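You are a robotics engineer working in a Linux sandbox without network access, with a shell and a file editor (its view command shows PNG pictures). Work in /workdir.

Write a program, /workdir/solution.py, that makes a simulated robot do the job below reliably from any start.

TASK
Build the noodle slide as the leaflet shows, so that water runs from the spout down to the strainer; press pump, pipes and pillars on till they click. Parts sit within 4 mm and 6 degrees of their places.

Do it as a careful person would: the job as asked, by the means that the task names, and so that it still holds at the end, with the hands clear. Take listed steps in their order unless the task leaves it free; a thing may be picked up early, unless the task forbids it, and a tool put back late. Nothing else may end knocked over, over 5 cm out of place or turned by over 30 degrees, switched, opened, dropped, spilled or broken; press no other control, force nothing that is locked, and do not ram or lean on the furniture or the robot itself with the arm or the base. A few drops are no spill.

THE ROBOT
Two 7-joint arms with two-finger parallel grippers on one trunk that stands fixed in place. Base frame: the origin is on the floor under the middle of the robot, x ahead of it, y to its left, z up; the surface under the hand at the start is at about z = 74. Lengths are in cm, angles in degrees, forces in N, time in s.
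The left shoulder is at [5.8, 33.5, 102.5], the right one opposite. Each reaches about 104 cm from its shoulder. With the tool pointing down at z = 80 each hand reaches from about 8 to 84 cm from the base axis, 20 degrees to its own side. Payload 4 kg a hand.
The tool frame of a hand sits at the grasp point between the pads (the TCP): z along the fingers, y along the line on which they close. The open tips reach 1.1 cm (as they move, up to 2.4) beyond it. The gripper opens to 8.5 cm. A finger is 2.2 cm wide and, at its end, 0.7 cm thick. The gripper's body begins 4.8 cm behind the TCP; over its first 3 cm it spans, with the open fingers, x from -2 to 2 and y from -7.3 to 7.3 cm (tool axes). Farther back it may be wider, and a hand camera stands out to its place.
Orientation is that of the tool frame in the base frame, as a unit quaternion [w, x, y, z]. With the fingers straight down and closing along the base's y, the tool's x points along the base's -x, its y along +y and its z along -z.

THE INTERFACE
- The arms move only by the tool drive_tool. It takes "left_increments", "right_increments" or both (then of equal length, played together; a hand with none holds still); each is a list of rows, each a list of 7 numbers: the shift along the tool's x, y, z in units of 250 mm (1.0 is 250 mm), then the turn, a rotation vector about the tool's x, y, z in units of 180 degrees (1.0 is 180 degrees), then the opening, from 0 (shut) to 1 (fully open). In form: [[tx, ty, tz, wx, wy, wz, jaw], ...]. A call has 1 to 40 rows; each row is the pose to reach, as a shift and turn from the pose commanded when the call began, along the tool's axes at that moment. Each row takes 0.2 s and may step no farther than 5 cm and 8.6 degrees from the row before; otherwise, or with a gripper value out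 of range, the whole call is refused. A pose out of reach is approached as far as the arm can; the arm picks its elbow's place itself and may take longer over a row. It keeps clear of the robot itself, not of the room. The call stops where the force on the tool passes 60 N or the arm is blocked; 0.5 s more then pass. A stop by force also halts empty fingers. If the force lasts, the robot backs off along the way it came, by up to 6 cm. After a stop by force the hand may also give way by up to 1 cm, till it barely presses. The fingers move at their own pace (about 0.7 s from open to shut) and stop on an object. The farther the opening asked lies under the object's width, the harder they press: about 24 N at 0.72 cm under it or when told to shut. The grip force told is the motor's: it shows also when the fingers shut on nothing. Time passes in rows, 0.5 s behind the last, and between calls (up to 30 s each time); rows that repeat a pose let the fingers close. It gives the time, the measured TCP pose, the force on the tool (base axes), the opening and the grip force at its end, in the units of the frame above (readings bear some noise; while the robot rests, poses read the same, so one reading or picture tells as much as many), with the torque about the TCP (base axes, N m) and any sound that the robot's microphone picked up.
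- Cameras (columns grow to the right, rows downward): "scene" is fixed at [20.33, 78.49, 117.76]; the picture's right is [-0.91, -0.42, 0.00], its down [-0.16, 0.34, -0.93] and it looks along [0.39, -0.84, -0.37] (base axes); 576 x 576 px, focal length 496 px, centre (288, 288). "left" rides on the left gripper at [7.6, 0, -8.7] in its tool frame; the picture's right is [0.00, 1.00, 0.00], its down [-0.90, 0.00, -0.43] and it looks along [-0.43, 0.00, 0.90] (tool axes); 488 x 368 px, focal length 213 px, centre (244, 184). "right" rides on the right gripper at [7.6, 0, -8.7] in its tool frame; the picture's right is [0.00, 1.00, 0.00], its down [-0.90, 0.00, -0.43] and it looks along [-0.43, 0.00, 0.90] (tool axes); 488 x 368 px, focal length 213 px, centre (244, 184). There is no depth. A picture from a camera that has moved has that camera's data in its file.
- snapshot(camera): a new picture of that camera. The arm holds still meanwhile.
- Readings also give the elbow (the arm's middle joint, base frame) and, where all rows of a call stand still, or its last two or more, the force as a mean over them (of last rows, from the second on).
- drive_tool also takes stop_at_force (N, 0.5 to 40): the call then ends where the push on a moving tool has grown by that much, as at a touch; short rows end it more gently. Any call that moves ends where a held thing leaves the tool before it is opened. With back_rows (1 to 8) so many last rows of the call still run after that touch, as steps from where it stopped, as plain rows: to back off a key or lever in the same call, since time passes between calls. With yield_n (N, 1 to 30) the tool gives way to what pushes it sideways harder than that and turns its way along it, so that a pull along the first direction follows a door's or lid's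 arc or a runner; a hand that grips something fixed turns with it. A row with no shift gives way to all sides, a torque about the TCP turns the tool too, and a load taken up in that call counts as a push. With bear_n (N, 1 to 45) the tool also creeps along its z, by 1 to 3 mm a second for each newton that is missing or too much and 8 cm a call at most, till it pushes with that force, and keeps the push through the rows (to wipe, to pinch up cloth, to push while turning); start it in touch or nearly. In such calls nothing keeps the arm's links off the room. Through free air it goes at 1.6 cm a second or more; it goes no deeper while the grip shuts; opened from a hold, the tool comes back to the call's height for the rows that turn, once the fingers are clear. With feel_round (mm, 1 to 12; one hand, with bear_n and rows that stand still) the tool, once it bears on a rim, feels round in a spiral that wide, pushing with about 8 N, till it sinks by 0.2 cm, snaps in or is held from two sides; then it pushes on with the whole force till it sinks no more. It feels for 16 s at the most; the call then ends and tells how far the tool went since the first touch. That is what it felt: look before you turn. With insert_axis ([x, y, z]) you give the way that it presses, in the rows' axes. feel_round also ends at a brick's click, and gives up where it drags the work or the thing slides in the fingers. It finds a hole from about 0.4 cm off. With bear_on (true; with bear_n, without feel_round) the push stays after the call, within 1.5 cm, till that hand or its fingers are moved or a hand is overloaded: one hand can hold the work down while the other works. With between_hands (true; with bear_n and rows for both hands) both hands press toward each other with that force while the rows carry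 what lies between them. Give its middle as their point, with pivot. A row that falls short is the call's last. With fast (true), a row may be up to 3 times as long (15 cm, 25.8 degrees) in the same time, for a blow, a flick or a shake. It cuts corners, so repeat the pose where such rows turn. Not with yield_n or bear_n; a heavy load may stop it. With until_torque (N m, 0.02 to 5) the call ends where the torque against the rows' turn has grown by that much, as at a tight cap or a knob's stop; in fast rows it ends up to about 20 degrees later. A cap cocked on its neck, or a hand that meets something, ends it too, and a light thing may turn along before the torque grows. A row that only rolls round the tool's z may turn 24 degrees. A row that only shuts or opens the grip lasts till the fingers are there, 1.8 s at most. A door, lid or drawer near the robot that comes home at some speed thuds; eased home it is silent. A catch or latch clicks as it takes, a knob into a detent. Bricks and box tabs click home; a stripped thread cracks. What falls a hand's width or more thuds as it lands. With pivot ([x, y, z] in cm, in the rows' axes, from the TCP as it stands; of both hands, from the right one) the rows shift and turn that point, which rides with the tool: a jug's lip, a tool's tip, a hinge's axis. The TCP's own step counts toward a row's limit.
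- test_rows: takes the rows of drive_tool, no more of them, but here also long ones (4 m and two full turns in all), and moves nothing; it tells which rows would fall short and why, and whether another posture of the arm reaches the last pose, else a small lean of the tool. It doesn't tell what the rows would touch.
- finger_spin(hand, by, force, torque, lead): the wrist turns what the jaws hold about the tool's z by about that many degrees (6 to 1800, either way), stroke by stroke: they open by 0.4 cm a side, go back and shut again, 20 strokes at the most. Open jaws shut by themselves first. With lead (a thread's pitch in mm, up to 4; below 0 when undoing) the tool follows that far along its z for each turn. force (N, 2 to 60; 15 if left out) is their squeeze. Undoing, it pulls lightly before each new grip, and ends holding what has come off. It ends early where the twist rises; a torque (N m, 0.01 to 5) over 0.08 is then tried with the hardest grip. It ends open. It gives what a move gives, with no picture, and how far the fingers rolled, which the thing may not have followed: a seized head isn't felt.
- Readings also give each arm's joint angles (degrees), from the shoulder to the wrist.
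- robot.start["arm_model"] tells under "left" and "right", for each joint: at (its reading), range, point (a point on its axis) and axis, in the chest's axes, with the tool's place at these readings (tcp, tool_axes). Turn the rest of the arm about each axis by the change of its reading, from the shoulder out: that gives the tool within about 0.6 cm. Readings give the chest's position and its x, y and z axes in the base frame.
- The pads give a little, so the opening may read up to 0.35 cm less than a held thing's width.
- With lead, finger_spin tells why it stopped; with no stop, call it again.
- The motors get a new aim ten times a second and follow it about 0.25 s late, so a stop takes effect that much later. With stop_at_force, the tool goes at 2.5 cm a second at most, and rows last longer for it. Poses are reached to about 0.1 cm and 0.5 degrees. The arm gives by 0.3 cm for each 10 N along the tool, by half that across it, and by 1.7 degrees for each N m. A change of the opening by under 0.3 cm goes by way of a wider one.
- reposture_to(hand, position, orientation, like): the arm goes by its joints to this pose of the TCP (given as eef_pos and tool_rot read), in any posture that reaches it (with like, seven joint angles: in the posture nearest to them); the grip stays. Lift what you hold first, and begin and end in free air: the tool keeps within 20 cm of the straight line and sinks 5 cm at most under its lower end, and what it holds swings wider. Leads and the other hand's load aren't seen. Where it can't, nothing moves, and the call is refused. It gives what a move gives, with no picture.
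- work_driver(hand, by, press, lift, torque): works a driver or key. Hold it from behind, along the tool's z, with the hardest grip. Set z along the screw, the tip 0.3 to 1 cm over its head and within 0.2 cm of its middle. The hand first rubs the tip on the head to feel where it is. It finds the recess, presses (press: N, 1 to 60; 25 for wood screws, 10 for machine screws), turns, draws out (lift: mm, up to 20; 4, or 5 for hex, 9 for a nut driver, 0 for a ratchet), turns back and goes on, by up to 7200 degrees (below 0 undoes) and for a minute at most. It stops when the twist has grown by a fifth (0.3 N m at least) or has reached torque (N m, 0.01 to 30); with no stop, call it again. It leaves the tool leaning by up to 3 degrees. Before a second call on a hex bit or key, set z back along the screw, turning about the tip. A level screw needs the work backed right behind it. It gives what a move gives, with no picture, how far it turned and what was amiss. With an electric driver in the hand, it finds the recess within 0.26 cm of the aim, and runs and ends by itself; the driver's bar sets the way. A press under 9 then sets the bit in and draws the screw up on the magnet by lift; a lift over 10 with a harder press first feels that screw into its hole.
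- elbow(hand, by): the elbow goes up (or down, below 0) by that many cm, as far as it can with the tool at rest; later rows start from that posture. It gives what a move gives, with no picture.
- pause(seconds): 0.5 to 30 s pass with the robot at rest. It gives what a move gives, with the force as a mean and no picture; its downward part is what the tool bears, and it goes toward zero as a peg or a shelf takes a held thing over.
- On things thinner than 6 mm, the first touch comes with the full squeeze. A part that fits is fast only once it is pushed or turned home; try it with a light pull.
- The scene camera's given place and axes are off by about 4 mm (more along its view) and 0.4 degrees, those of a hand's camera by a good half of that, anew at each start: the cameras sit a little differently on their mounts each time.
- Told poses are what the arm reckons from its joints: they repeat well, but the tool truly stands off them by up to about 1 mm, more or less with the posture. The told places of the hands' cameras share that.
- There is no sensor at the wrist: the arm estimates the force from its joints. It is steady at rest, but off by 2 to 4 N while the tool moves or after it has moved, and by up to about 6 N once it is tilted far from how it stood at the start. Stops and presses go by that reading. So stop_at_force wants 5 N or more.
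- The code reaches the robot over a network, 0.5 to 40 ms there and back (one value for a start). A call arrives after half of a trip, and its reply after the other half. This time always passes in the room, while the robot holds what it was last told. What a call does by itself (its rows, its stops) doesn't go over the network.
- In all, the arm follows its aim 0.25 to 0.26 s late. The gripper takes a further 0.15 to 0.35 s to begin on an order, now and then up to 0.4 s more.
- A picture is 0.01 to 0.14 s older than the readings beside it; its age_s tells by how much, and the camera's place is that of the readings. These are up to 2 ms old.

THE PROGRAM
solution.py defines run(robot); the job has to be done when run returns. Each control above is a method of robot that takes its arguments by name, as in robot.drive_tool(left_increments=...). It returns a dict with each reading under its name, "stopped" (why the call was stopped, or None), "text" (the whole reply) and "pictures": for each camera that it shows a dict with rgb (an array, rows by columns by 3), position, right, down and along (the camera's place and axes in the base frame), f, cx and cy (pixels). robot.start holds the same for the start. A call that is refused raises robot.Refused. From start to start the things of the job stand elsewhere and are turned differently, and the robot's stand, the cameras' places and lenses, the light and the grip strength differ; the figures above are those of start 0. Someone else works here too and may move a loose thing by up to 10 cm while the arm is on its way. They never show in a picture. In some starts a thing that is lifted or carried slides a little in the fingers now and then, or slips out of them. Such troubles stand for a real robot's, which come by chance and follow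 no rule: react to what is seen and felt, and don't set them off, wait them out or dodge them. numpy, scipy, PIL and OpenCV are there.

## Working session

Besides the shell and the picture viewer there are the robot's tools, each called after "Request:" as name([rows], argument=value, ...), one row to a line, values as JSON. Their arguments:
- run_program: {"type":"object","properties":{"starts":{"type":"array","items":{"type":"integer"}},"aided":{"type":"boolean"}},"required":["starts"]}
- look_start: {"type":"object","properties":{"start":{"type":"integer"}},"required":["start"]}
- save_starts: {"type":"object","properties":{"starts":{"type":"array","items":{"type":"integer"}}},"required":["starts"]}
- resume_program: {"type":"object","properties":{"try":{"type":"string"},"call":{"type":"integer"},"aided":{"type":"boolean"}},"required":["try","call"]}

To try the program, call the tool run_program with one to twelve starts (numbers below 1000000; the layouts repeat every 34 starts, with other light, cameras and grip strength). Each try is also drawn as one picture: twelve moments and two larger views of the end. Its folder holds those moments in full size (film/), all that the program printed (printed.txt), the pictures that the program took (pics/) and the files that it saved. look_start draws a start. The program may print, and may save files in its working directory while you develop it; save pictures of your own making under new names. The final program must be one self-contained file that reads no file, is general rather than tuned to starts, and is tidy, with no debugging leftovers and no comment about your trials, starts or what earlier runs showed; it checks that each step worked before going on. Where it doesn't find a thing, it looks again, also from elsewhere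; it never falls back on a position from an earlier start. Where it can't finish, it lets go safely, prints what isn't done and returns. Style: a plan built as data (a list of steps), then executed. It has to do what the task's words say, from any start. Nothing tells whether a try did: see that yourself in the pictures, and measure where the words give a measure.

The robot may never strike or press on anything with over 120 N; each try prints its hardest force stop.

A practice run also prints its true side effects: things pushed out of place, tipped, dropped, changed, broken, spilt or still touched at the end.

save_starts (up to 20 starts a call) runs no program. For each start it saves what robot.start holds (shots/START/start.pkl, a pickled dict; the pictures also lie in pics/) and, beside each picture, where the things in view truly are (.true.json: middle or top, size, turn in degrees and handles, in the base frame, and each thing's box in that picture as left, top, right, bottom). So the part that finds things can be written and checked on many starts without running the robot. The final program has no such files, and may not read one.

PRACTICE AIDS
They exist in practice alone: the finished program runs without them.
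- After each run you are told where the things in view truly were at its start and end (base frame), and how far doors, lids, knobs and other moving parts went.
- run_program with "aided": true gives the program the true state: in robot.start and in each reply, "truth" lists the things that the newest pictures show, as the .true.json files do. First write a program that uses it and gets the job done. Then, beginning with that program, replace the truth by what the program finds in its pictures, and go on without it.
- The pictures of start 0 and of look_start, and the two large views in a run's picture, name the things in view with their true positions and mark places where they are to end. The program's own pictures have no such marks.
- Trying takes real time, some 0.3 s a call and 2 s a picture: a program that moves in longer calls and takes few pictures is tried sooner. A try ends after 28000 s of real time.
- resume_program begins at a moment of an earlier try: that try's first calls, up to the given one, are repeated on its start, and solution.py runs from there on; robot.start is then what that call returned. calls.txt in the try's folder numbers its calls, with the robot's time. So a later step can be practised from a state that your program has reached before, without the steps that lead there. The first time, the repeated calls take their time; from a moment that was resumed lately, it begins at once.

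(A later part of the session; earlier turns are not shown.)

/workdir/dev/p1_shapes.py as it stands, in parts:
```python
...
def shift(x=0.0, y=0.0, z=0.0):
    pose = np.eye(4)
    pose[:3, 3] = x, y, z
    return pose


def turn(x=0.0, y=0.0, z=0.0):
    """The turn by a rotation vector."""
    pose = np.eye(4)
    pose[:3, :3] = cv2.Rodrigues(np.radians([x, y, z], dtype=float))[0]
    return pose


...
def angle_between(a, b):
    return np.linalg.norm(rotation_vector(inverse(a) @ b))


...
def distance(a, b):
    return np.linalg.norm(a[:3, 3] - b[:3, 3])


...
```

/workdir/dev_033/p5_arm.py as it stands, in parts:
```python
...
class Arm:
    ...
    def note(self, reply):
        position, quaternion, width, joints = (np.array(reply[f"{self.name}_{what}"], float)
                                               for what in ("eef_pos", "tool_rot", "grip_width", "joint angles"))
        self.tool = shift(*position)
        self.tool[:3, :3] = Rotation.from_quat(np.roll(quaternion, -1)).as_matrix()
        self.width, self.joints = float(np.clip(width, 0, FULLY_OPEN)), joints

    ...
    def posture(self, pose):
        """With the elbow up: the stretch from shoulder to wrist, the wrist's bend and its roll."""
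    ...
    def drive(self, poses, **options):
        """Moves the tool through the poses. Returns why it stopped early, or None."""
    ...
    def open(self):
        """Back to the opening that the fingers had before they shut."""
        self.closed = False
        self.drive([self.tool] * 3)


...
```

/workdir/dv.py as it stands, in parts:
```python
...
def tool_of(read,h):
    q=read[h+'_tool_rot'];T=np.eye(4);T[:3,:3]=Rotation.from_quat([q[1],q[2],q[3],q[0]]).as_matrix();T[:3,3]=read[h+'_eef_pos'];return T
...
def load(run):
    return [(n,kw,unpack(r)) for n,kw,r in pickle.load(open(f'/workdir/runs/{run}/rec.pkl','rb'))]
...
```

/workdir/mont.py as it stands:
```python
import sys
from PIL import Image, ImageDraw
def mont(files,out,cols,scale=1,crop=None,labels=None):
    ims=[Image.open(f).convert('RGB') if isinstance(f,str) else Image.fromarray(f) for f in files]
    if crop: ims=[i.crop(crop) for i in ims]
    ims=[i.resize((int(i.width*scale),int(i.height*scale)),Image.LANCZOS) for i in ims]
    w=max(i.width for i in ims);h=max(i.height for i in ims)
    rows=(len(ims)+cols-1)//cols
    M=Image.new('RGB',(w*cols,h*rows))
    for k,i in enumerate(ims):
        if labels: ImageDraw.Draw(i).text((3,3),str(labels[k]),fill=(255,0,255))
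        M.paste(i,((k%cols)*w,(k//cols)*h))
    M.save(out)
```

Request:
run_program(starts=[114,115,116,117], aided=true)

```text
start 114: the program ran to its end; ended at 1144 s after 634 calls; force stops 0; side effects: none; picture: runs/034_start114/film.png
truly, at the start (base frame, cm): green chute middle [34.1, 30.8, 76.4], turned 100.0 degrees; green chute middle [46.3, 18.6, 76.4], turned 90.0 degrees; green chute middle [58.0, 24.4, 76.4], turned -57.0 degrees; green chute middle [75.3, 23.0, 76.4], turned 137.0 degrees; blue filter sleeve middle [38.1, -55.0, 75.4], turned -65.0 degrees; water spout middle [36.5, 15.3, 75.6], turned -126.0 degrees; noodle strainer middle [52.5, -32.6, 76.0], turned -121.0 degrees; red relish pot middle [70.3, -47.1, 76.0], turned 108.0 degrees; red relish pot middle [32.5, -17.7, 76.0], turned 173.0 degrees; red pillar middle [40.4, -46.2, 82.4], turned 115.0 degrees; yellow pillar middle [63.1, -33.4, 80.4], turned -163.0 degrees; blue pillar middle [80.8, -40.5, 78.4], turned 154.0 degrees; white pillar middle [67.3, -39.7, 76.4], turned -173.0 degrees; little white pump middle [33.7, -31.5, 76.4], turned -93.0 degrees; long green pipe middle [55.4, -47.0, 79.9], turned -53.0 degrees; short brown pipe middle [68.3, -27.6, 78.3], turned 16.0 degrees
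truly, at the end (base frame, cm): green chute middle [43.0, -6.4, 92.4], turned -90.0 degrees; green chute middle [53.2, 0.5, 80.4], turned 180.0 degrees; green chute middle [49.8, -16.6, 88.4], turned 0.0 degrees; green chute middle [59.9, -9.7, 84.4], turned 90.0 degrees; blue filter sleeve middle [47.0, -3.5, 76.0], turned -152.0 degrees; water spout middle [45.3, -1.9, 97.2], turned 135.0 degrees; noodle strainer middle [42.4, 1.5, 76.6], turned 176.0 degrees; red relish pot middle [55.0, -8.4, 76.6], turned -46.0 degrees; red relish pot middle [49.3, -10.6, 76.6], turned 156.0 degrees; red pillar middle [43.0, -6.4, 83.0], turned 180.0 degrees; yellow pillar middle [49.9, -16.5, 81.0], turned 180.0 degrees; blue pillar middle [60.0, -9.7, 79.0], turned 90.0 degrees; white pillar middle [53.1, 0.4, 77.0], turned 179.0 degrees; little white pump middle [47.0, -3.5, 77.0], turned -114.0 degrees; long green pipe middle [47.0, -3.5, 83.9], turned -12.0 degrees; short brown pipe middle [47.0, -3.5, 92.7], turned 9.0 degrees
press the pump onto the round peg: the right hand fell short of its aim
press the pump onto the round peg: the right hand fell short of its aim
set a red pot into the far ring: the right hand fell short of its aim
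set a red pot into the far ring: the right hand fell short of its aim
set a red pot into the far ring: the right hand fell short of its aim
set a red pot into the far ring: the right hand fell short of its aim
set a red pot into the far ring: the right hand fell short of its aim
set a red pot into the far ring: the right hand fell short of its aim
set a red pot into the far ring: the right hand fell short of its aim
set a red pot into the far ring: the right hand fell short of its aim
set a red pot into the far ring: the right hand fell short of its aim
set a red pot into the far ring: the right hand fell short of its aim
set a red pot into the far ring: the right hand fell short of its aim
set a red pot into the far ring: the right hand fell short of its aim
set a red pot into the far ring: the right hand fell short of its aim
press the white pillar onto the white peg: the white pillar isn't where it was
set the spout on the brown pipe, over the top chute: the spout slipped out of the fingers
set the spout on the brown pipe, over the top chute: the spout slipped out of the fingers

start 115: the program crashed; ended at 133 s after 72 calls; force stops 0; side effects: ns pot is still touched; picture: runs/034_start115/film.png
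truly, at the start (base frame, cm): green chute middle [41.0, 37.5, 76.4], turned -93.0 degrees; green chute middle [49.5, 38.9, 76.4], turned 96.0 degrees; green chute middle [59.1, 34.1, 76.4], turned -87.0 degrees; green chute middle [71.0, 40.0, 76.4], turned -72.0 degrees; blue filter sleeve middle [32.0, -4.2, 75.4], turned -59.0 degrees; water spout middle [29.7, 27.7, 75.6], turned -107.0 degrees; noodle strainer middle [75.6, -31.6, 76.0], turned -111.0 degrees; red relish pot middle [66.6, -22.1, 76.0], turned 87.0 degrees; red relish pot middle [32.2, -15.1, 76.0], turned 131.0 degrees; red pillar middle [51.4, -14.1, 82.4], turned -59.0 degrees; yellow pillar middle [70.5, -8.8, 80.4], turned 121.0 degrees; blue pillar middle [48.7, -28.0, 78.4], turned -126.0 degrees; white pillar middle [37.7, -42.3, 76.4], turned -8.0 degrees; little white pump middle [40.6, -14.4, 76.4], turned -51.0 degrees; long green pipe middle [55.2, -32.5, 79.9], turned -59.0 degrees; short brown pipe middle [57.2, -38.8, 78.3], turned 4.0 degrees
truly, at the end (base frame, cm): green chute middle [41.0, 37.5, 76.4], turned -93.0 degrees; green chute middle [49.5, 38.9, 76.4], turned 96.0 degrees; green chute middle [59.1, 34.1, 76.4], turned -87.0 degrees; green chute middle [71.0, 40.0, 76.4], turned -73.0 degrees; blue filter sleeve middle [62.8, 50.5, 75.4], turned -73.0 degrees; water spout middle [29.7, 27.7, 75.6], turned -107.0 degrees; noodle strainer middle [75.6, -31.6, 76.0], turned -111.0 degrees; red relish pot middle [66.6, -22.1, 76.0], turned 87.0 degrees; red relish pot middle [32.1, -15.1, 76.0], turned 131.0 degrees; red pillar middle [51.4, -14.1, 82.4], turned -59.0 degrees; yellow pillar middle [70.5, -8.8, 80.4], turned 121.0 degrees; blue pillar middle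 [48.7, -28.0, 78.4], turned -126.0 degrees; white pillar middle [37.7, -42.3, 76.4], turned -8.0 degrees; little white pump middle [40.6, -14.4, 76.4], turned -51.0 degrees; long green pipe middle [55.2, -32.5, 79.9], turned -59.0 degrees; short brown pipe middle [57.2, -38.8, 78.3], turned 4.0 degrees
Traceback (most recent call last):
  File "solution.py", line 1860, in run
    try: _run(REC)
         ~~~~^^^^^
  File "solution.py", line 1726, in run
    builder.build()
    ~~~~~~~~~~~~~^^
  File "solution.py", line 1704, in build
    self.attempt(self.scene.undone()[0], setbacks[text] // 2)
    ~~~~~~~~~~~~^^^^^^^^^^^^^^^^^^^^^^^^^^^^^^^^^^^^^^^^^^^^^
  File "solution.py", line 1830, in attempt2
    spot = next(s for s in stations(b.scene, t.part, np.eye(4)) if s[1, 3] * arm.side > 0 and s[0, 3] > b.scene.table[0] - 12)
StopIteration

start 116: the program crashed; ended at 156 s after 90 calls; force stops 0; side effects: ns basket is still touched; picture: runs/034_start116/film.png
truly, at the start (base frame, cm): green chute middle [44.5, 24.6, 76.4], turned -69.0 degrees; green chute middle [53.6, 20.4, 76.4], turned 90.0 degrees; green chute middle [60.3, 23.9, 76.4], turned 90.0 degrees; green chute middle [73.8, 28.7, 76.4], turned -142.0 degrees; blue filter sleeve middle [36.8, -12.1, 75.4], turned -115.0 degrees; water spout middle [69.9, 13.8, 75.6], turned 30.0 degrees; noodle strainer middle [52.1, -28.9, 76.0], turned -88.0 degrees; red relish pot middle [48.4, -40.7, 76.0], turned 155.0 degrees; red relish pot middle [61.3, -27.9, 76.0], turned 137.0 degrees; red pillar middle [74.3, -23.9, 82.4], turned -32.0 degrees; yellow pillar middle [43.2, -32.1, 80.4], turned 155.0 degrees; blue pillar middle [68.8, -32.2, 78.4], turned 100.0 degrees;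 white pillar middle [74.1, -52.5, 76.4], turned -175.0 degrees; little white pump middle [37.3, -39.9, 76.4], turned 107.0 degrees; long green pipe middle [57.5, -38.7, 79.9], turned -79.0 degrees; short brown pipe middle [63.1, -46.1, 78.3], turned -155.0 degrees
truly, at the end (base frame, cm): green chute middle [44.5, 24.6, 76.4], turned -69.0 degrees; green chute middle [53.6, 20.4, 76.4], turned 90.0 degrees; green chute middle [60.3, 23.9, 76.4], turned 90.0 degrees; blue filter sleeve middle [49.6, 36.7, 75.4], turned -63.0 degrees; noodle strainer middle [52.1, -29.0, 76.0], turned -88.0 degrees; red relish pot middle [60.3, -43.1, 76.0], turned 85.0 degrees; red relish pot middle [61.3, -27.9, 76.0], turned 137.0 degrees; red pillar middle [74.3, -23.9, 82.4], turned -32.0 degrees; yellow pillar middle [43.2, -32.1, 80.4], turned 155.0 degrees; blue pillar middle [68.8, -32.2, 78.4], turned 100.0 degrees; white pillar middle [74.1, -52.5, 76.4], turned -175.0 degrees; little white pump middle [37.3, -39.9, 76.4], turned 107.0 degrees; long green pipe middle [57.8, -38.0, 79.9], turned -73.0 degrees; short brown pipe middle [63.1, -46.1, 78.3], turned -155.0 degrees; noodle slide basin middle [56.5, -8.0, 75.8], turned -90.0 degrees; noodle slide leaflet middle [89.4, -17.8, 87.3], turned -90.0 degrees
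Traceback (most recent call last):
  File "solution.py", line 1860, in run
    try: _run(REC)
         ~~~~^^^^^
  File "solution.py", line 1726, in run
    builder.build()
    ~~~~~~~~~~~~~^^
  File "solution.py", line 1704, in build
    self.attempt(self.scene.undone()[0], setbacks[text] // 2)
    ~~~~~~~~~~~~^^^^^^^^^^^^^^^^^^^^^^^^^^^^^^^^^^^^^^^^^^^^^
  File "solution.py", line 1830, in attempt2
    spot = next(s for s in stations(b.scene, t.part, np.eye(4)) if s[1, 3] * arm.side > 0 and s[0, 3] > b.scene.table[0] - 12)
StopIteration

start 117: the program crashed; ended at 155 s after 90 calls; force stops 0; side effects: ns basket is still touched; picture: runs/034_start117/film.png
truly, at the start (base frame, cm): green chute middle [56.0, 35.4, 76.4], turned -86.0 degrees; green chute middle [63.2, 34.3, 76.4], turned 89.0 degrees; green chute middle [73.1, 28.2, 76.4], turned -80.0 degrees; green chute middle [86.1, 36.9, 76.4], turned 67.0 degrees; blue filter sleeve middle [64.6, -23.5, 75.4], turned 136.0 degrees; water spout middle [48.6, 31.5, 75.6], turned 84.0 degrees; noodle strainer middle [47.1, -10.1, 76.0], turned 4.0 degrees; red relish pot middle [68.1, -45.9, 76.0], turned 161.0 degrees; red relish pot middle [86.6, -39.9, 76.0], turned -31.0 degrees; red pillar middle [56.2, -24.0, 82.4], turned 155.0 degrees; yellow pillar middle [50.1, -22.0, 80.4], turned -157.0 degrees; blue pillar middle [68.6, -38.2, 78.4], turned -105.0 degrees; white pillar middle [75.4, -24.9, 76.4], turned -17.0 degrees; little white pump middle [55.9, -33.0, 76.4], turned 94.0 degrees; long green pipe middle [65.9, -31.5, 79.9], turned -69.0 degrees; short brown pipe middle [77.3, -35.1, 78.3], turned 72.0 degrees
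truly, at the end (base frame, cm): green chute middle [56.0, 35.4, 76.4], turned -86.0 degrees; green chute middle [63.2, 34.3, 76.4], turned 89.0 degrees; green chute middle [73.1, 28.2, 76.4], turned -80.0 degrees; green chute middle [86.1, 36.9, 76.4], turned 67.0 degrees; blue filter sleeve middle [76.1, -19.3, 75.4], turned 58.0 degrees; water spout middle [48.6, 31.5, 75.6], turned 84.0 degrees; noodle strainer middle [47.1, -10.2, 76.0], turned 3.0 degrees; red relish pot middle [58.0, -43.4, 76.0], turned -163.0 degrees; red relish pot middle [86.6, -39.9, 76.0], turned -31.0 degrees; red pillar middle [56.2, -24.0, 82.4], turned 155.0 degrees; yellow pillar middle [50.1, -22.0, 80.4], turned -157.0 degrees; blue pillar middle [68.6, -38.2, 78.4], turned -105.0 degrees; white pillar middle [75.4, -24.9, 76.4], turned -17.0 degrees; long green pipe middle [65.9, -31.5, 79.9], turned -69.0 degrees; short brown pipe middle [77.3, -35.1, 78.3], turned 72.0 degrees; noodle slide basin middle [66.5, 2.0, 75.8], turned -90.0 degrees
Traceback (most recent call last):
  File "solution.py", line 1860, in run
    try: _run(REC)
         ~~~~^^^^^
  File "solution.py", line 1726, in run
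    builder.build()
    ~~~~~~~~~~~~~^^
  File "solution.py", line 1704, in build
    self.attempt(self.scene.undone()[0], setbacks[text] // 2)
    ~~~~~~~~~~~~^^^^^^^^^^^^^^^^^^^^^^^^^^^^^^^^^^^^^^^^^^^^^
  File "solution.py", line 1830, in attempt2
    spot = next(s for s in stations(b.scene, t.part, np.eye(4)) if s[1, 3] * arm.side > 0 and s[0, 3] > b.scene.table[0] - 12)
StopIteration
```

```bash
cd /workdir; grep -n "attempt\|pick \|TEST\|SCATT\|unwind\|plan_d\|set_down\|find_toppled" runs/034_start114/trace.txt | cut -c1-230 | head -64; cat t22.py
```

```text
3:[21]     unwind ->  [-27.2   5.9   6.3  93.7  -0.8  80.6   8.5] 
5:[45] pick  T(1.0 right blue sleeve <[ 38.11 -54.96  74.  ] yaw5.2 lean0.0> tilt0 o5.8 [0. 0. 3.] 135 165)
8:[56]     pick ->  w4.4 hold <[0.11 0.01 0.09] yaw-0.1 lean0.4> 11s
10:[61] TEST DROP blue sleeve
11:[66] pick  T(0.6 right red pot <[ 70.25 -47.12  74.  ] yaw-14.2 lean0.0> tilt0 o6.5 [0.  0.  3.5] 180 210)
12:[68]     unwind ->  [-31.9   6.1   1.   93.6  -0.3  80.3   7.9] 
15:[77]     pick ->  w4.88 hold <[ 0.02 -0.01 -0.05] yaw-0.2 lean0.2> 12s
17:[82] TEST DROP red pot
19:[94]     unwind ->  [-32.8   6.1  -0.1  93.9  -0.2  79.9   7.6] 3s
22:[111]     find_toppled ->  chute:[33.4 30.2 74.3]18 red pot:[ 50.  -53.   76.4]174 red pillar:[ 31.9 -50.3  75.3]92 58s
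23:[111] attempt  press the pump onto the round peg 1
24:[111] pick  T(3.1 right pump <[ 33.66 -31.58  74.  ] yaw-23.9 lean0.0> tilt12 o5.1 [0. 0. 3.] 210 165)
27:[121]     pick ->  w3.56 hold <[ 0.09 -0.03  0.14] yaw-0.2 lean0.3> 19s
34:[130] attempt  slip the blue sleeve over the pump 0
35:[130] pick  T(4.9 right blue sleeve <[ 51.4  -39.61  74.  ] yaw7.7 lean0.0> tilt0 o5.8 [0. 0. 3.] 240 210)
38:[140]     pick ->  w4.4 hold <[ 0.08 -0.04  0.08] yaw-0.2 lean0.1> 10s
46:[149] attempt  set a red pot into the near ring 0
47:[149] pick  T(0.6 left red pot <[ 32.46 -17.79  74.  ] yaw2.3 lean0.0> tilt0 o6.5 [0.  0.  3.5] 150 135)
50:[160]     pick ->  w4.92 hold <[ 0.08  0.04 -0.2 ] yaw0.0 lean0.4> 13s
58:[169] attempt  set a red pot into the far ring 0
60:[169]     plan_detour -> (T(10.2 right red pot <[ 49.94 -52.8   78.37] yaw-77.3 lean174.0> tilt126 o6.2 [1.16 0.   1.16] 225 195) <[ 34.59 -36.17  76.19] yaw90.0 lean86.0>)  7s
61:[169] pick  T(10.2 right red pot <[ 49.94 -52.8   78.37] yaw-77.3 lean174.0> tilt126 o6.2 [1.16 0.   1.16] 225 195)
64:[180]     pick ->  w4.88 hold <[-0.08  0.04  0.  ] yaw-0.0 lean0.3> 15s
68:[189]     set_down ->   12s
69:[189] attempt  set a red pot into the far ring 0
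71:[189]     plan_detour -> (T(3.6 right red pot <[ 34.87 -36.31  76.19] yaw-75.7 lean86.0> tilt48 o6.3 [-1.06  0.    2.95] 180 210) <[ 34.59 -34.17  74.  ] yaw0.0 lean0.0>)  6s
72:[189] pick  T(3.6 right red pot <[ 34.87 -36.31  76.19] yaw-75.7 lean86.0> tilt48 o6.3 [-1.06  0.    2.95] 180 210)
73:[190]    !! pick the right hand fell short of its aim
75:[190]    !! attempt the right hand fell short of its aim
101:[206]     unwind ->  [-30.3   6.1   2.3  94.    0.1  80.    7.5] 
105:[223]     find_toppled ->  chute:[33.3 30.2 74.3]18 red pot:[ 35.1 -34.3  76.3]86 red pillar:[ 31.9 -50.3  75.3]92 47s
106:[223] attempt  set a red pot into the far ring 6
108:[223]     plan_detour -> (T(5.3 right red pot <[ 35.05 -32.35  76.19] yaw-88.2 lean86.0> tilt48 o6.3 [-1.32  0.    3.19] 345 210) <[ 34.59 -34.17  74.  ] yaw0.0 lean0.0>)  5s
109:[223] pick  T(5.3 right red pot <[ 35.05 -32.35  76.19] yaw-88.2 lean86.0> tilt48 o6.3 [-1.32  0.    3.19] 345 210)
112:[233]     pick ->  w4.88 hold <[-0.1  -0.09 -0.11] yaw-0.0 lean0.3> 19s
116:[242]     set_down ->   9s
117:[242] attempt  set a red pot into the far ring 6
118:[242] pick  T(3.1 right red pot <[ 34.58 -34.26  74.  ] yaw-150.0 lean0.0> tilt12 o6.5 [0.  0.  3.5] 330 210)
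121:[252]     pick ->  w4.88 hold <[ 0.05 -0.    0.1 ] yaw-0.4 lean0.4> 9s
129:[261] attempt  set the strainer into the large ring 0
130:[261] pick  T(4.6 right strainer <[ 52.76 -32.42  74.  ] yaw-24.2 lean0.0> tilt6 o8.5 [0.  0.  4.2] 225 135)
133:[271]     pick ->  w7.76 hold <[ 0.09 -0.01  0.05] yaw-0.2 lean0.3> 12s
142:[281] attempt  press the green pipe onto the pump 0
143:[281] pick  T(0.0 right green pipe <[ 55.41 -47.08  74.  ] yaw-11.9 lean0.0> tilt0 o3.3 [0.  0.  8.2] 180 210)
144:[284]     unwind ->  [-29.3   6.1   3.8  93.6  -0.5  80.4   8.1] 
147:[293]     pick ->  w1.76 hold <[ 0.1  -0.   -0.02] yaw-0.5 lean0.4> 11s
154:[302] attempt  press the white pillar onto the white peg 0
155:[302] pick  T(3.4 right white pillar <[ 67.27 -39.66  74.  ] yaw99.1 lean0.0> tilt0 o4.7 [0.  0.  2.9] 90 180)
157:[306]    !! pick the white pillar isn't where it was
159:[306]    !! attempt the white pillar isn't where it was
166:[327]     find_toppled ->  red pillar:[ 31.9 -50.2  75.3]92 50s
167:[327] attempt  press the white pillar onto the white peg 0
168:[327] pick  T(2.2 right white pillar <[ 57.67 -38.63  74.  ] yaw-82.8 lean0.0> tilt0 o4.7 [0.  0.  2.9] 270 180)
171:[336]     pick ->  w3.2 hold <[ 0.02 -0.04 -0.01] yaw0.0 lean0.2> 15s
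179:[346] attempt  press the blue pillar onto the blue peg 0
180:[346] pick  T(4.0 right blue pillar <[ 80.71 -40.48  74.  ] yaw64.2 lean0.0> tilt24 o3.5 [0.  0.  5.4] 180 180)
183:[356]     pick ->  w2.0 hold <[-0.06 -0.06  0.12] yaw0.2 lean0.4> 9s
190:[365] attempt  press the yellow pillar onto the yellow peg 0
191:[365] pick  T(0.1 right yellow pillar <[ 63.12 -33.38  74.  ] yaw17.5 lean0.0> tilt0 o3.5 [0. 0. 9.] 180 180)
194:[375]     pick ->  w2.0 hold <[ 0.1  -0.04  0.  ] yaw-0.4 lean0.1> 7s
202:[384] attempt  press the red pillar onto the red peg 0
204:[384]     plan_detour -> (T(8.8 right red pillar <[ 39.33 -46.4   75.66] yaw-152.8 lean92.5> tilt48 o3.5 [ 1.79  0.   16.46] 180 90) <[ 55.59 -34.17  74.  ] yaw0.0 lean0.0>)  
205:[384] pick  T(8.8 right red pillar <[ 39.33 -46.4   75.66] yaw-152.8 lean92.5> tilt48 o3.5 [ 1.79  0.   16.46] 180 90)
208:[394]     pick ->  w2.0 hold <[ 0.08 -0.    0.21] yaw-0.1 lean0.1> 10s
from dv import *
np.set_printoptions(precision=1,suppress=True,linewidth=220)
for a in sys.argv[1:]:
    run,rg=a.split(':');lo,hi=map(int,rg.split('-'));L=pickle.load(open(f'runs/{run}/rec.pkl','rb'))
    for c in range(lo,hi+1):
        n,kw,r=L[c]
        if n=='snapshot': print(c,'snap');continue
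        h='left' if 'left_increments' in kw or kw.get('hand')=='left' else 'right'
        if n!='drive_tool': print(c,n,kw,r['text'][:200]);continue
        p=[x for x in L[:c] if h+'_eef_pos' in x[2]][-1][2];T0=tool_of(p,h);row=kw[h+'_increments'][-1]
        G=T0@shift(*np.array(row[:3])*25)@turn(*np.array(row[3:6])*180);T=tool_of(r,h)
        class R: start=None
        arm=Arm.__new__(Arm);arm.shoulder=np.array([5.8,33.5 if h=='left' else -33.5,102.5])
        print(c,h,len(kw[h+'_increments']),'goal',G[:3,3],'z',G[:3,2].round(2),'post',np.array(arm.posture(G)),'err %.1f %.1f'%(distance(T,G),np.linalg.norm(rotation_vector(inverse(T)@G))),'J',np.array(r[h+'_joint angles']),'E',np.array(r[h+'_elbow']),(r['stopped'] or '')[:60])
```

```bash
cd /workdir; python t22.py 034_start114:186-206; sed -n 75,82p runs/034_start114/trace.txt | cut -c1-200;  grep -n "attempt\|pick \|TEST\|SCATT\|unwind\|plan_d\|set_down\|find_toppled" runs/034_start114/trace.txt | cut -c1-230 | tail -32
```

```text
186 right 9 goal [ 35.1 -35.6  77.5] z [-0.2  0.6 -0.7] post [  42.    57.9 -143.1] err 0.7 0.2 J [  10.8   75.2   73.9  113.5  -62.9  107.4 -175.1] E [ 46.3 -26.3 112.6] stopped in row 9 (right hand): the force on the tool changed
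187 right 3 goal [ 35.1 -35.5  78.2] z [-0.2  0.6 -0.7] post [  42.    58.6 -142.4] err 0.0 0.0 J [  10.8   75.2   73.9  113.5  -62.9  107.4 -175.1] E [ 46.3 -26.3 112.6] 
188 right 5 goal [ 36.6 -40.   83.4] z [-0.2  0.6 -0.7] post [  45.9   70.  -137.8] err 0.0 0.2 J [   6.7   73.4   81.1  105.8  -57.9  115.6 -175.4] E [ 46.4 -29.4 113.9] 
189 snap
190 right 5 goal [ 36.6 -40.   96.1] z [-0.2  0.6 -0.7] post [  48.5   87.3 -130. ] err 9.4 0.5 J [   7.3   70.    83.8  105.7  -54.4  117.3 -175.4] E [ 45.6 -29.1 116.3] 
191 right 4 goal [ 36.3 -40.   96. ] z [-0.2  0.6 -0.7] post [  48.2   86.7 -130.7] err 8.2 0.5 J [   7.2   68.5   84.4  105.8  -53.2  117.7 -175. ] E [ 45.2 -29.2 117.3] 
192 right 3 goal [ 36.2 -40.1  96. ] z [-0.2  0.6 -0.7] post [  48.    86.5 -131.4] err 7.4 0.2 J [   7.3   67.6   85.   105.8  -52.1  118.  -175. ] E [ 45.  -29.1 118. ] 
193 right 3 goal [ 36.  -40.1  96. ] z [-0.2  0.6 -0.7] post [  47.8   86.3 -131.7] err 6.8 0.5 J [   7.4   66.2   84.5  105.5  -51.1  117.5 -175.5] E [ 44.6 -29.1 118.9] 
194 right 3 goal [ 35.9 -40.1  96. ] z [-0.2  0.6 -0.7] post [  47.9   86.5 -131.9] err 6.3 0.6 J [   7.5   65.4   85.   105.8  -50.7  117.5 -175.3] E [ 44.3 -29.1 119.4] 
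195 right 3 goal [ 35.8 -40.1  96. ] z [-0.2  0.6 -0.8] post [  47.7   86.1 -132.3] err 5.3 0.1 J [   7.7   64.4   85.7  105.7  -49.4  117.9 -175.3] E [ 44.  -29.  120.1] 
196 right 2 goal [ 35.5 -40.2  96. ] z [-0.2  0.6 -0.8] post [  47.5   86.  -132.6] err 4.6 0.8 J [   7.4   62.7   85.3  105.8  -48.6  117.6 -175.5] E [ 43.5 -29.3 121.2] 
197 right 2 goal [ 35.4 -40.2  96. ] z [-0.2  0.6 -0.8] post [  47.2   85.7 -133.5] err 4.2 0.2 J [   7.5   62.2   85.6  105.8  -48.1  117.7 -175.4] E [ 43.4 -29.2 121.5] 
198 right 2 goal [ 35.2 -40.2  96. ] z [-0.2  0.6 -0.8] post [  47.2   85.8 -133.6] err 3.7 0.7 J [   7.8   61.5   86.   105.9  -47.5  117.6 -175. ] E [ 43.1 -29.1 122. ] 
199 right 2 goal [ 35.1 -40.2  96. ] z [-0.2  0.6 -0.8] post [  47.    85.4 -134.3] err 3.3 0.0 J [   7.7   61.    86.3  105.7  -47.   117.8 -175. ] E [ 42.9 -29.1 122.3] 
200 right 2 goal [ 35.  -40.2  96. ] z [-0.2  0.6 -0.8] post [  46.9   85.4 -134.4] err 2.6 0.6 J [   8.    59.9   86.9  106.   -46.2  117.8 -174.7] E [ 42.5 -29.  123. ] 
201 right 1 goal [ 34.7 -40.2  96. ] z [-0.2  0.6 -0.8] post [  46.6   84.9 -135. ] err 2.2 0.2 J [   8.    58.8   86.5  105.9  -45.6  117.4 -175.6] E [ 42.1 -29.1 123.7] 
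202 right 1 goal [ 34.6 -40.2  96. ] z [-0.2  0.6 -0.8] post [  46.6   85.  -134.9] err 1.9 0.2 J [   8.    58.5   86.7  105.8  -45.2  117.6 -175.5] E [ 42.  -29.1 124. ] 
203 right 1 goal [ 34.5 -40.3  96. ] z [-0.2  0.6 -0.8] post [  46.5   84.8 -135.2] err 1.5 0.6 J [   8.4   57.8   87.1  105.8  -44.7  117.5 -175.2] E [ 41.7 -28.9 124.4] 
204 right 23 goal [ 35.5 -48.2 104.1] z [ 0.  -0.2 -1. ] post [43.9 67.3 95.2] err 0.1 0.3 J [ 65.2  -4.6  78.4 110.   18.4  67.9 -98. ] E [  5.8 -35.9 144.5] 
205 right 11 goal [ 36. -52. 108.] z [-0.  0. -1.] post [50.8 80.1 -6.5] err 0.1 0.4 J [ 85.9 -36.8  77.   95.1  35.7  94.  -34.5] E [  5.3 -57.7 136.5] 
206 reposture_to {'hand': 'right', 'position': [35.93, -52.01, 107.96], 'orientation': [0.0010003792155976901, 0.9763701144233455, -0.21608191056910106, -0.00300113764679307], 'like': [-32, 7, 0, 94, 0, 80, 6]} t: 386.5
left_eef_pos: [36.16, 51.95, 108.16]
left_tool_rot: [-0.002, 0.977, 0.214, -0.001]
left_force: [2.5, 1.6, 0.1]
left_wrist_torque: [-0.3, 0.51, -0.11]
left_grip_width: 6.48
left_grip_force: 0.
[190]    !! attempt the right hand fell short of its aim
[190] look_again 
[191]    !! look_again the right hand fell short of its aim
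[191] look_again 
[192]    !! look_again the right hand fell short of its aim
[192] look_again 
[193]    !! look_again the right hand fell short of its aim
[193] look_again 
229:[434]     pick ->  w4.4 hold <[ 0.04 -0.05 -0.05] yaw-0.4 lean0.3> 10s
237:[443] attempt  set a chute on the blue pillar 0
238:[443] pick  T(0.7 left chute <[75.17 23.   74.  ] yaw137.1 lean0.0> tilt6 o5.9 [0.  0.  3.7] 0 0)
241:[453]     pick ->  w4.4 hold <[ 0.06 -0.01 -0.12] yaw-0.1 lean0.4> 7s
249:[462] attempt  set a chute on the yellow pillar 0
250:[462] pick  T(0.2 left chute <[57.94 24.21 74.  ] yaw-56.9 lean0.0> tilt0 o5.9 [0.  0.  3.7] 0 0)
253:[472]     pick ->  w4.4 hold <[ 0.09 -0.06 -0.18] yaw0.0 lean0.1> 7s
261:[481] attempt  set a chute on the red pillar 0
262:[481] pick  T(3.5 left chute <[33.94 30.86 74.  ] yaw99.7 lean0.0> tilt24 o5.9 [0.  0.  3.7] 0 0)
265:[490]     pick ->  w4.4 hold <[-0.07  0.03 -0.06] yaw0.2 lean0.4> 8s
274:[501] attempt  press the brown pipe onto the green pipe 0
275:[501] pick  T(2.8 right brown pipe <[ 68.26 -27.68  74.  ] yaw7.4 lean0.0> tilt0 o3.3 [0.  0.  5.2] 180 180)
278:[511]     pick ->  w1.76 hold <[ 0.11 -0.04  0.09] yaw-0.2 lean0.3> 9s
286:[521] attempt  set the spout on the brown pipe, over the top chute 0
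287:[521] pick  T(1.4 right spout <[37.85 17.18 74.  ] yaw-125.2 lean0.0> tilt0 o4.7 [0.  0.  2.9] 0 0)
290:[531]     pick ->  w3.2 hold <[ 0.04 -0.03  0.06] yaw-0.6 lean0.3> 8s
294:[532]    !! attempt the spout slipped out of the fingers
305:[552]     find_toppled ->  spout:[38.8 20.9 75.2]90 9s
306:[552] attempt  set the spout on the brown pipe, over the top chute 0
308:[552]     plan_detour -> (T(8.7 right spout <[39.34 23.63 75.62] yaw-125.5 lean90.0> tilt66 o4.7 [-0.  -1.8  1.2] 0 0) <[34.9  19.52 74.99] yaw45.0 lean16.0>)  
309:[552] pick  T(8.7 right spout <[39.34 23.63 75.62] yaw-125.5 lean90.0> tilt66 o4.7 [-0.  -1.8  1.2] 0 0)
312:[561]     pick ->  w3.2 hold <[-0.09 -0.08 -0.01] yaw0.5 lean0.8> 16s
316:[571]     set_down ->   15s
317:[571] attempt  set the spout on the brown pipe, over the top chute 0
318:[571] pick  T(1.4 right spout <[35.03 20.26 74.  ] yaw65.7 lean0.0> tilt0 o4.7 [0.  0.  2.9] 0 0)
321:[581]     pick ->  w3.2 hold <[-0.05  0.02 -0.05] yaw-0.2 lean0.3> 8s
325:[583]    !! attempt the spout slipped out of the fingers
327:[596]     unwind ->  [-28.5   6.3   4.3  93.6  -0.1  80.3   7.7] 
337:[604]     find_toppled ->   11s
338:[604] attempt  set the spout on the brown pipe, over the top chute 1
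339:[604] pick  T(1.7 left spout <[43.78 23.84 74.  ] yaw71.4 lean0.0> tilt0 o4.7 [0.  0.  2.9] 0 0)
342:[614]     pick ->  w3.2 hold <[ 0.04  0.   -0.15] yaw-1.7 lean0.2> 18s
```

```bash
cd /workdir; sed -n 186,193p runs/034_start114/calls.txt | cut -c1-150; cat dev/p1_shapes.py dev/p2_kit.py dev/p3_sight.py dev/p4_search.py dev/p5_arm.py > solution.py; cat >> solution.py <<'EOF'
def run(robot):
    a=Arm.__new__(Arm);a.robot=robot;a.name='right';a.side=-1;a.shoulder=np.array([5.8,-33.5,102.5]);a.opening=6.2;a.closed=False;a.heard='';a.held=None
    a.note(robot.pause(seconds=0.5));print(a.joints,a.tool[:3,3]);T=a.tool
    r=robot.elbow(hand='right',by=30);a.note(r);print(a.joints,r['right_elbow'],r['t'],distance(T,a.tool),a.width,r['text'][-300:])
    g=shift(z=13)@a.tool;a.drive([g]);print(a.joints,distance(g,a.tool))
    r=robot.elbow(hand='right',by=30);a.note(r);print(a.joints,r['right_elbow'],r['t'],a.posture(a.tool),r['text'][-300:])
    r=robot.elbow(hand='right',by=30);a.note(r);print(a.joints,r['right_elbow'],r['t'],r['text'][-300:])
EOF
```

```text
186 353.2 s drive_tool
187 354.8 s drive_tool
188 356.3 s drive_tool
189 356.4 s snapshot
190 362.5 s drive_tool
191 363.3 s drive_tool
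192 364.0 s drive_tool
193 364.8 s drive_tool
```

Request:
resume_program(try="034_start114", call=189, aided=true)

```text
start 114: the program ran to its end; ended at 361 s after 5 calls; force stops 0; side effects: none; picture: runs/035_start114/film.png
truly, at the start (base frame, cm): green chute middle [34.1, 30.8, 76.4], turned 100.0 degrees; green chute middle [46.3, 18.6, 76.4], turned 90.0 degrees; green chute middle [58.0, 24.4, 76.4], turned -57.0 degrees; green chute middle [75.3, 23.0, 76.4], turned 137.0 degrees; blue filter sleeve middle [38.1, -55.0, 75.4], turned -65.0 degrees; water spout middle [36.5, 15.3, 75.6], turned -126.0 degrees; noodle strainer middle [52.5, -32.6, 76.0], turned -121.0 degrees; red relish pot middle [70.3, -47.1, 76.0], turned 108.0 degrees; red relish pot middle [32.5, -17.7, 76.0], turned 173.0 degrees; red pillar middle [40.4, -46.2, 82.4], turned 115.0 degrees; yellow pillar middle [63.1, -33.4, 80.4], turned -163.0 degrees; blue pillar middle [80.8, -40.5, 78.4], turned 154.0 degrees; white pillar middle [67.3, -39.7, 76.4], turned -173.0 degrees; little white pump middle [33.7, -31.5, 76.4], turned -93.0 degrees; long green pipe middle [55.4, -47.0, 79.9], turned -53.0 degrees; short brown pipe middle [68.3, -27.6, 78.3], turned 16.0 degrees
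truly, at the end (base frame, cm): green chute middle [34.1, 30.8, 76.4], turned 100.0 degrees; green chute middle [46.3, 18.6, 76.4], turned 90.0 degrees; green chute middle [58.0, 24.4, 76.4], turned -57.0 degrees; green chute middle [75.3, 23.0, 76.4], turned 137.0 degrees; blue filter sleeve middle [47.1, -3.5, 76.0], turned -152.0 degrees; water spout middle [36.5, 15.3, 75.6], turned -126.0 degrees; noodle strainer middle [52.8, -32.4, 76.0], turned -119.0 degrees; red relish pot middle [35.1, -34.2, 76.3], turned -3.0 degrees; red relish pot middle [49.4, -10.6, 76.6], turned 156.0 degrees; red pillar middle [31.8, -50.3, 75.2], turned 117.0 degrees; yellow pillar middle [63.1, -33.4, 80.4], turned -163.0 degrees; blue pillar middle [80.8, -40.5, 78.4], turned 154.0 degrees; white pillar middle [67.3, -39.7, 76.4], turned -173.0 degrees; little white pump middle [47.0, -3.5, 77.0], turned -114.0 degrees; long green pipe middle [55.4, -47.0, 79.9], turned -53.0 degrees; short brown pipe middle [68.3, -27.6, 78.3], turned 16.0 degrees
[   6.7   73.5   81.1  105.8  -57.9  115.5 -175.4] [ 36.57 -40.    83.36]
[   6.7   73.5   81.1  105.8  -57.9  115.5 -175.4] [46.41, -29.32, 113.8] 358.2 0.00999999999999801 6.24 dth: 6.24
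right_grip_force: 0.2
right_joint angles: [6.7, 73.5, 81.1, 105.8, -57.9, 115.5, -175.4]
right_elbow: [46.41, -29.32, 113.8]
right hand out of reach, approached as far as the arm can: row 1
chest position: [-0.02, 0.0, 102.47]
chest axes: [[1.0, 0.0, 0.0], [0.0, 1.0, 0.0], [0.0, 0.0, 1.0]]
[   7.    69.7   83.1  105.6  -54.5  117.  -175.6] 9.761869697962583
[   6.9   69.8   83.   105.5  -54.5  117.  -175.6] [45.48, -29.27, 116.4] 359.8 (np.float64(46.0080310334257), np.float64(73.90335752427418), np.float64(-137.05360336176707)) dth: 6.24
right_grip_force: 0.0
right_joint angles: [6.9, 69.8, 83.0, 105.5, -54.5, 117.0, -175.6]
right_elbow: [45.48, -29.27, 116.4]
right hand out of reach, approached as far as the arm can: row 1
chest position: [-0.02, 0.0, 102.47]
chest axes: [[1.0, 0.0, 0.0], [0.0, 1.0, 0.0], [0.0, 0.0, 1.0]]
[   6.9   69.8   83.   105.5  -54.5  117.  -175.6] [45.48, -29.27, 116.4] 360.7 dth: 6.24
right_grip_force: 0.2
right_joint angles: [6.9, 69.8, 83.0, 105.5, -54.5, 117.0, -175.6]
right_elbow: [45.48, -29.27, 116.4]
right hand out of reach, approached as far as the arm can: row 1
chest position: [-0.02, 0.0, 102.47]
chest axes: [[1.0, 0.0, 0.0], [0.0, 1.0, 0.0], [0.0, 0.0, 1.0]]
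```

```bash
cd /workdir; cat dev/p1_shapes.py dev/p2_kit.py dev/p3_sight.py dev/p4_search.py dev/p5_arm.py > solution.py; cat >> solution.py <<'EOF'
def run(robot):
    a=Arm.__new__(Arm);a.robot=robot;a.name='right';a.side=-1;a.shoulder=np.array([5.8,-33.5,102.5]);a.opening=6.2;a.closed=False;a.heard='';a.held=None
    a.note(robot.pause(seconds=0.5));print(a.joints,a.tool[:3,3]);T=a.tool
    for by in (2,5,10):
        r=robot.elbow(hand='right',by=by);a.note(r);print(by,a.joints,r['right_elbow'],r['t'],distance(T,a.tool),'out of reach' in r['text'])
    a.drive([a.tool@turn(z=-15)]);print(a.joints)
    for by in (5,10,30):
        r=robot.elbow(hand='right',by=by);a.note(r);print(by,a.joints,r['right_elbow'],r['t'],distance(T,a.tool),'out of reach' in r['text'])
    a.drive([T]);print(a.joints,angle_between(T,a.tool))
    g=shift(z=13)@T;a.drive([g]);print(a.joints,distance(g,a.tool))
    print([j['range'] for j in robot.start['arm_model']['right']['joints']] if 'arm_model' in robot.start else '')
EOF
```

```text
(no output)
```

Request:
resume_program(try="034_start114", call=189)

```text
start 114: the program crashed; ended at 366 s after 10 calls; force stops 0; side effects: none; picture: runs/036_start114/film.png
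truly, at the start (base frame, cm): green chute middle [34.1, 30.8, 76.4], turned 100.0 degrees; green chute middle [46.3, 18.6, 76.4], turned 90.0 degrees; green chute middle [58.0, 24.4, 76.4], turned -57.0 degrees; green chute middle [75.3, 23.0, 76.4], turned 137.0 degrees; blue filter sleeve middle [38.1, -55.0, 75.4], turned -65.0 degrees; water spout middle [36.5, 15.3, 75.6], turned -126.0 degrees; noodle strainer middle [52.5, -32.6, 76.0], turned -121.0 degrees; red relish pot middle [70.3, -47.1, 76.0], turned 108.0 degrees; red relish pot middle [32.5, -17.7, 76.0], turned 173.0 degrees; red pillar middle [40.4, -46.2, 82.4], turned 115.0 degrees; yellow pillar middle [63.1, -33.4, 80.4], turned -163.0 degrees; blue pillar middle [80.8, -40.5, 78.4], turned 154.0 degrees; white pillar middle [67.3, -39.7, 76.4], turned -173.0 degrees; little white pump middle [33.7, -31.5, 76.4], turned -93.0 degrees; long green pipe middle [55.4, -47.0, 79.9], turned -53.0 degrees; short brown pipe middle [68.3, -27.6, 78.3], turned 16.0 degrees
truly, at the end (base frame, cm): green chute middle [34.1, 30.8, 76.4], turned 100.0 degrees; green chute middle [46.3, 18.6, 76.4], turned 90.0 degrees; green chute middle [58.0, 24.4, 76.4], turned -57.0 degrees; green chute middle [75.3, 23.0, 76.4], turned 137.0 degrees; blue filter sleeve middle [47.1, -3.5, 76.0], turned -152.0 degrees; water spout middle [36.5, 15.3, 75.6], turned -126.0 degrees; noodle strainer middle [52.8, -32.4, 76.0], turned -119.0 degrees; red relish pot middle [35.1, -34.2, 76.3], turned -3.0 degrees; red relish pot middle [49.4, -10.6, 76.6], turned 156.0 degrees; red pillar middle [31.8, -50.3, 75.2], turned 117.0 degrees; yellow pillar middle [63.1, -33.4, 80.4], turned -163.0 degrees; blue pillar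 middle [80.8, -40.5, 78.4], turned 154.0 degrees; white pillar middle [67.3, -39.7, 76.4], turned -173.0 degrees; little white pump middle [47.0, -3.5, 77.0], turned -114.0 degrees; long green pipe middle [55.4, -47.0, 79.9], turned -53.0 degrees; short brown pipe middle [68.3, -27.6, 78.3], turned 16.0 degrees
[   6.7   73.5   81.1  105.8  -57.9  115.5 -175.4] [ 36.58 -40.01  83.37]
2 [   6.7   73.5   81.1  105.8  -57.9  115.5 -175.4] [46.41, -29.31, 113.8] 358.2 0.010000000000005116 False
5 [   6.7   73.5   81.1  105.8  -57.9  115.5 -175.4] [46.41, -29.31, 113.8] 359.1 0.010000000000005116 True
10 [   6.7   73.5   81.1  105.8  -57.9  115.5 -175.4] [46.41, -29.31, 113.8] 359.9 0.010000000000005116 True
[   4.1   66.    71.5  105.9  -55.   106.9 -166.2]
5 [  -0.4   58.1   59.4  105.7  -50.6   97.2 -173.5] [42.01, -34.1, 124.28] 362.1 0.046904157598234054 False
10 [  -1.8   56.4   56.4  105.6  -49.5   95.  -175.3] [41.28, -34.89, 125.32] 363.0 0.04358898943540621 True
30 [  -1.8   56.5   56.5  105.6  -49.5   95.  -175.3] [41.28, -34.89, 125.32] 363.9 0.03741657386773577 True
[   6.9   73.4   81.1  105.6  -57.9  115.4 -175.4] 0.48516962340145653
[   7.3   70.3   83.8  105.2  -54.5  117.5 -175.5] 9.771478905467697
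Traceback (most recent call last):
  File "solution.py", line 850, in run
    print([j['range'] for j in robot.start['arm_model']['right']['joints']] if 'arm_model' in robot.start else '')
                               ~~~~~~~~~~~~~~~~~~~~~~~~~~~~~~~~~^^^^^^^^^^
KeyError: 'joints'
```

```bash
cd /workdir; python t22.py 034_start114:169-186; cat > t68.py <<'EOF'
from dv import *
np.set_printoptions(precision=0,suppress=True,linewidth=220)
run,c=sys.argv[1].split(':');c=int(c);L=pickle.load(open(f'runs/{run}/rec.pkl','rb'));n,kw,r=L[c]
h='left' if 'left_increments' in kw else 'right';p=[x for x in L[:c] if h+'_eef_pos' in x[2]][-1][2];T0=tool_of(p,h)
arm=Arm.__new__(Arm);arm.shoulder=np.array([5.8,33.5 if h=='left' else -33.5,102.5])
print(np.array([arm.posture(T0@shift(*np.array(row[:3])*25)@turn(*np.array(row[3:6])*180)) for row in kw[h+'_increments']]).T)
EOF
```

```text
169 snap
170 left 4 goal [ 49.4 -10.6  96. ] z [ 0. -0. -1.] post [66.4 81.3 -0.8] err 0.0 0.0 J [ 34.   48.7 -28.4  52.5  21.4  82.4 -11.7] E [ 32.4  15.9 130.5] 
171 left 15 goal [ 36.  52. 108.] z [-0. -0. -1.] post [50.8 80.1  6.5] err 0.2 0.3 J [-31.9   6.3   0.4  93.2   0.2  80.6   7.5] E [  9.6  35.9 144.3] 
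172 right 17 goal [ 44.6 -56.6  96. ] z [ 0.6  0.4 -0.6] post [43.2 65.3 39.6] err 0.1 0.1 J [-28.5  37.4  52.1 110.2 -71.6  91.4 -27.6] E [ 28.5 -46.1 135.6] 
173 right 5 goal [ 44.5 -56.7  81.7] z [ 0.6  0.4 -0.6] post [41.2 55.3 16.8] err 0.1 0.2 J [-34.2  55.6  44.  114.3 -83.5  87.7  -8.9] E [ 34.5 -53.3 125.9] 
174 snap
175 right 1 goal [ 44.8 -56.5  81.2] z [ 0.6  0.4 -0.6] post [41.2 55.  15.8] err 0.1 0.2 J [-34.   56.2  43.7 114.  -84.2  87.3  -8.9] E [ 34.8 -53.3 125.5] 
176 right 7 goal [ 48.7 -53.9  77.3] z [ 0.6  0.4 -0.6] post [41.3 51.9 10.2] err 0.1 0.1 J [-29.9  60.5  39.1 113.9 -91.9  83.5  -8.2] E [ 37.6 -52.  122.8] 
177 right 1 goal [ 48.7 -53.9  77.3] z [ 0.6  0.4 -0.6] post [41.3 51.9 10.2] err 0.1 0.1 J [-30.1  60.4  39.2 114.1 -91.7  83.5  -8.1] E [ 37.5 -52.  122.9] 
178 snap
179 right 3 goal [ 48.6 -54.   77.3] z [ 0.6  0.4 -0.6] post [41.3 52.  10.4] err 0.0 0.4 J [-30.2  60.4  39.1 114.2 -91.9  83.6  -7.7] E [ 37.4 -52.1 122.9] 
180 snap
181 right 3 goal [ 48.6 -54.   85.3] z [ 0.6  0.4 -0.6] post [40.9 54.7 22.7] err 0.1 0.3 J [-27.4  49.6  43.9 114.9 -84.6  84.3 -16.4] E [ 34.4 -48.5 129.4] 
182 right 23 goal [ 34.9 -35.1  85.3] z [-0.2  0.6 -0.7] post [  42.   67. -137.] err 0.1 0.4 J [  13.5   70.3   83.6  113.8  -55.7  115.  -175. ] E [ 45.  -24.8 116.1] 
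183 right 2 goal [ 34.9 -35.1  80.5] z [-0.2  0.6 -0.7] post [  41.6   60.7 -140.9] err 0.0 0.4 J [  12.3   74.1   77.5  114.1  -60.6  110.4 -175.1] E [ 45.9 -25.4 113.4] 
184 snap
185 right 1 goal [ 35.  -35.5  79.7] z [-0.2  0.6 -0.7] post [  42.    60.5 -141.3] err 0.1 0.2 J [  11.5   74.8   76.9  113.8  -61.5  109.9 -174.7] E [ 46.2 -25.9 112.9] 
186 right 9 goal [ 35.1 -35.6  77.5] z [-0.2  0.6 -0.7] post [  42.    57.9 -143.1] err 0.7 0.2 J [  10.8   75.2   73.9  113.5  -62.9  107.4 -175.1] E [ 46.3 -26.3 112.6] stopped in row 9 (right hand): the force on the tool changed
```

```bash
cd /workdir; python t68.py 034_start114:182; python - <<'EOF'
import pickle
s=pickle.load(open('/workdir/shots/0/start.pkl','rb'))
print(s['arm_model']['right'])
EOF
```

```text
[[  37.   34.   31.   29.   29.   29.   30.   31.   33.   35.   38.   40.   42.   43.   45.   46.   46.   47.   47.   46.   45.   44.   42.]
 [  47.   40.   33.   26.   18.    9.    5.   11.   20.   28.   35.   42.   48.   53.   58.   62.   65.   67.   68.   69.   69.   68.   67.]
 [  20.   17.   15.   12.    9.   -4.  -77. -127. -135. -137. -138. -137. -137. -136. -135. -134. -133. -132. -132. -132. -133. -135. -137.]]
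{'at': [-8.24, 31.08, -46.76, 75.56, 22.26, 82.67, 142.82], 'range': [[-175.0, 175.0], [-126.0, 126.0], [-175.0, 175.0], [2.0, 145.0], [-175.0, 175.0], [-117.0, 117.0], [-175.0, 175.0]], 'point': [[6.0, -33.0, -12.84], [5.92, -33.53, 0.0], [16.58, -35.72, 18.02], [27.0, -36.79, 36.27], [43.15, -23.83, 33.83], [51.52, -17.47, 32.46], [51.48, -17.47, 15.72]], 'axis': [[0.0, 0.0, 1.0], [0.1433, 0.9897, 0.0], [-0.511, 0.074, -0.8564], [-0.5193, 0.7674, 0.3761], [-0.7908, -0.5983, 0.1289], [-0.6033, 0.7975, 0.0006], [0.0015, 0.0004, 1.0]], 'slides': [False, False, False, False, False, False, False], 'tcp': [51.46, -17.47, 1.51], 'tool_axes': [[-1.0, 0.0012, 0.0015], [0.0012, 1.0, -0.0004], [-0.0015, -0.0004, -1.0]]}
```

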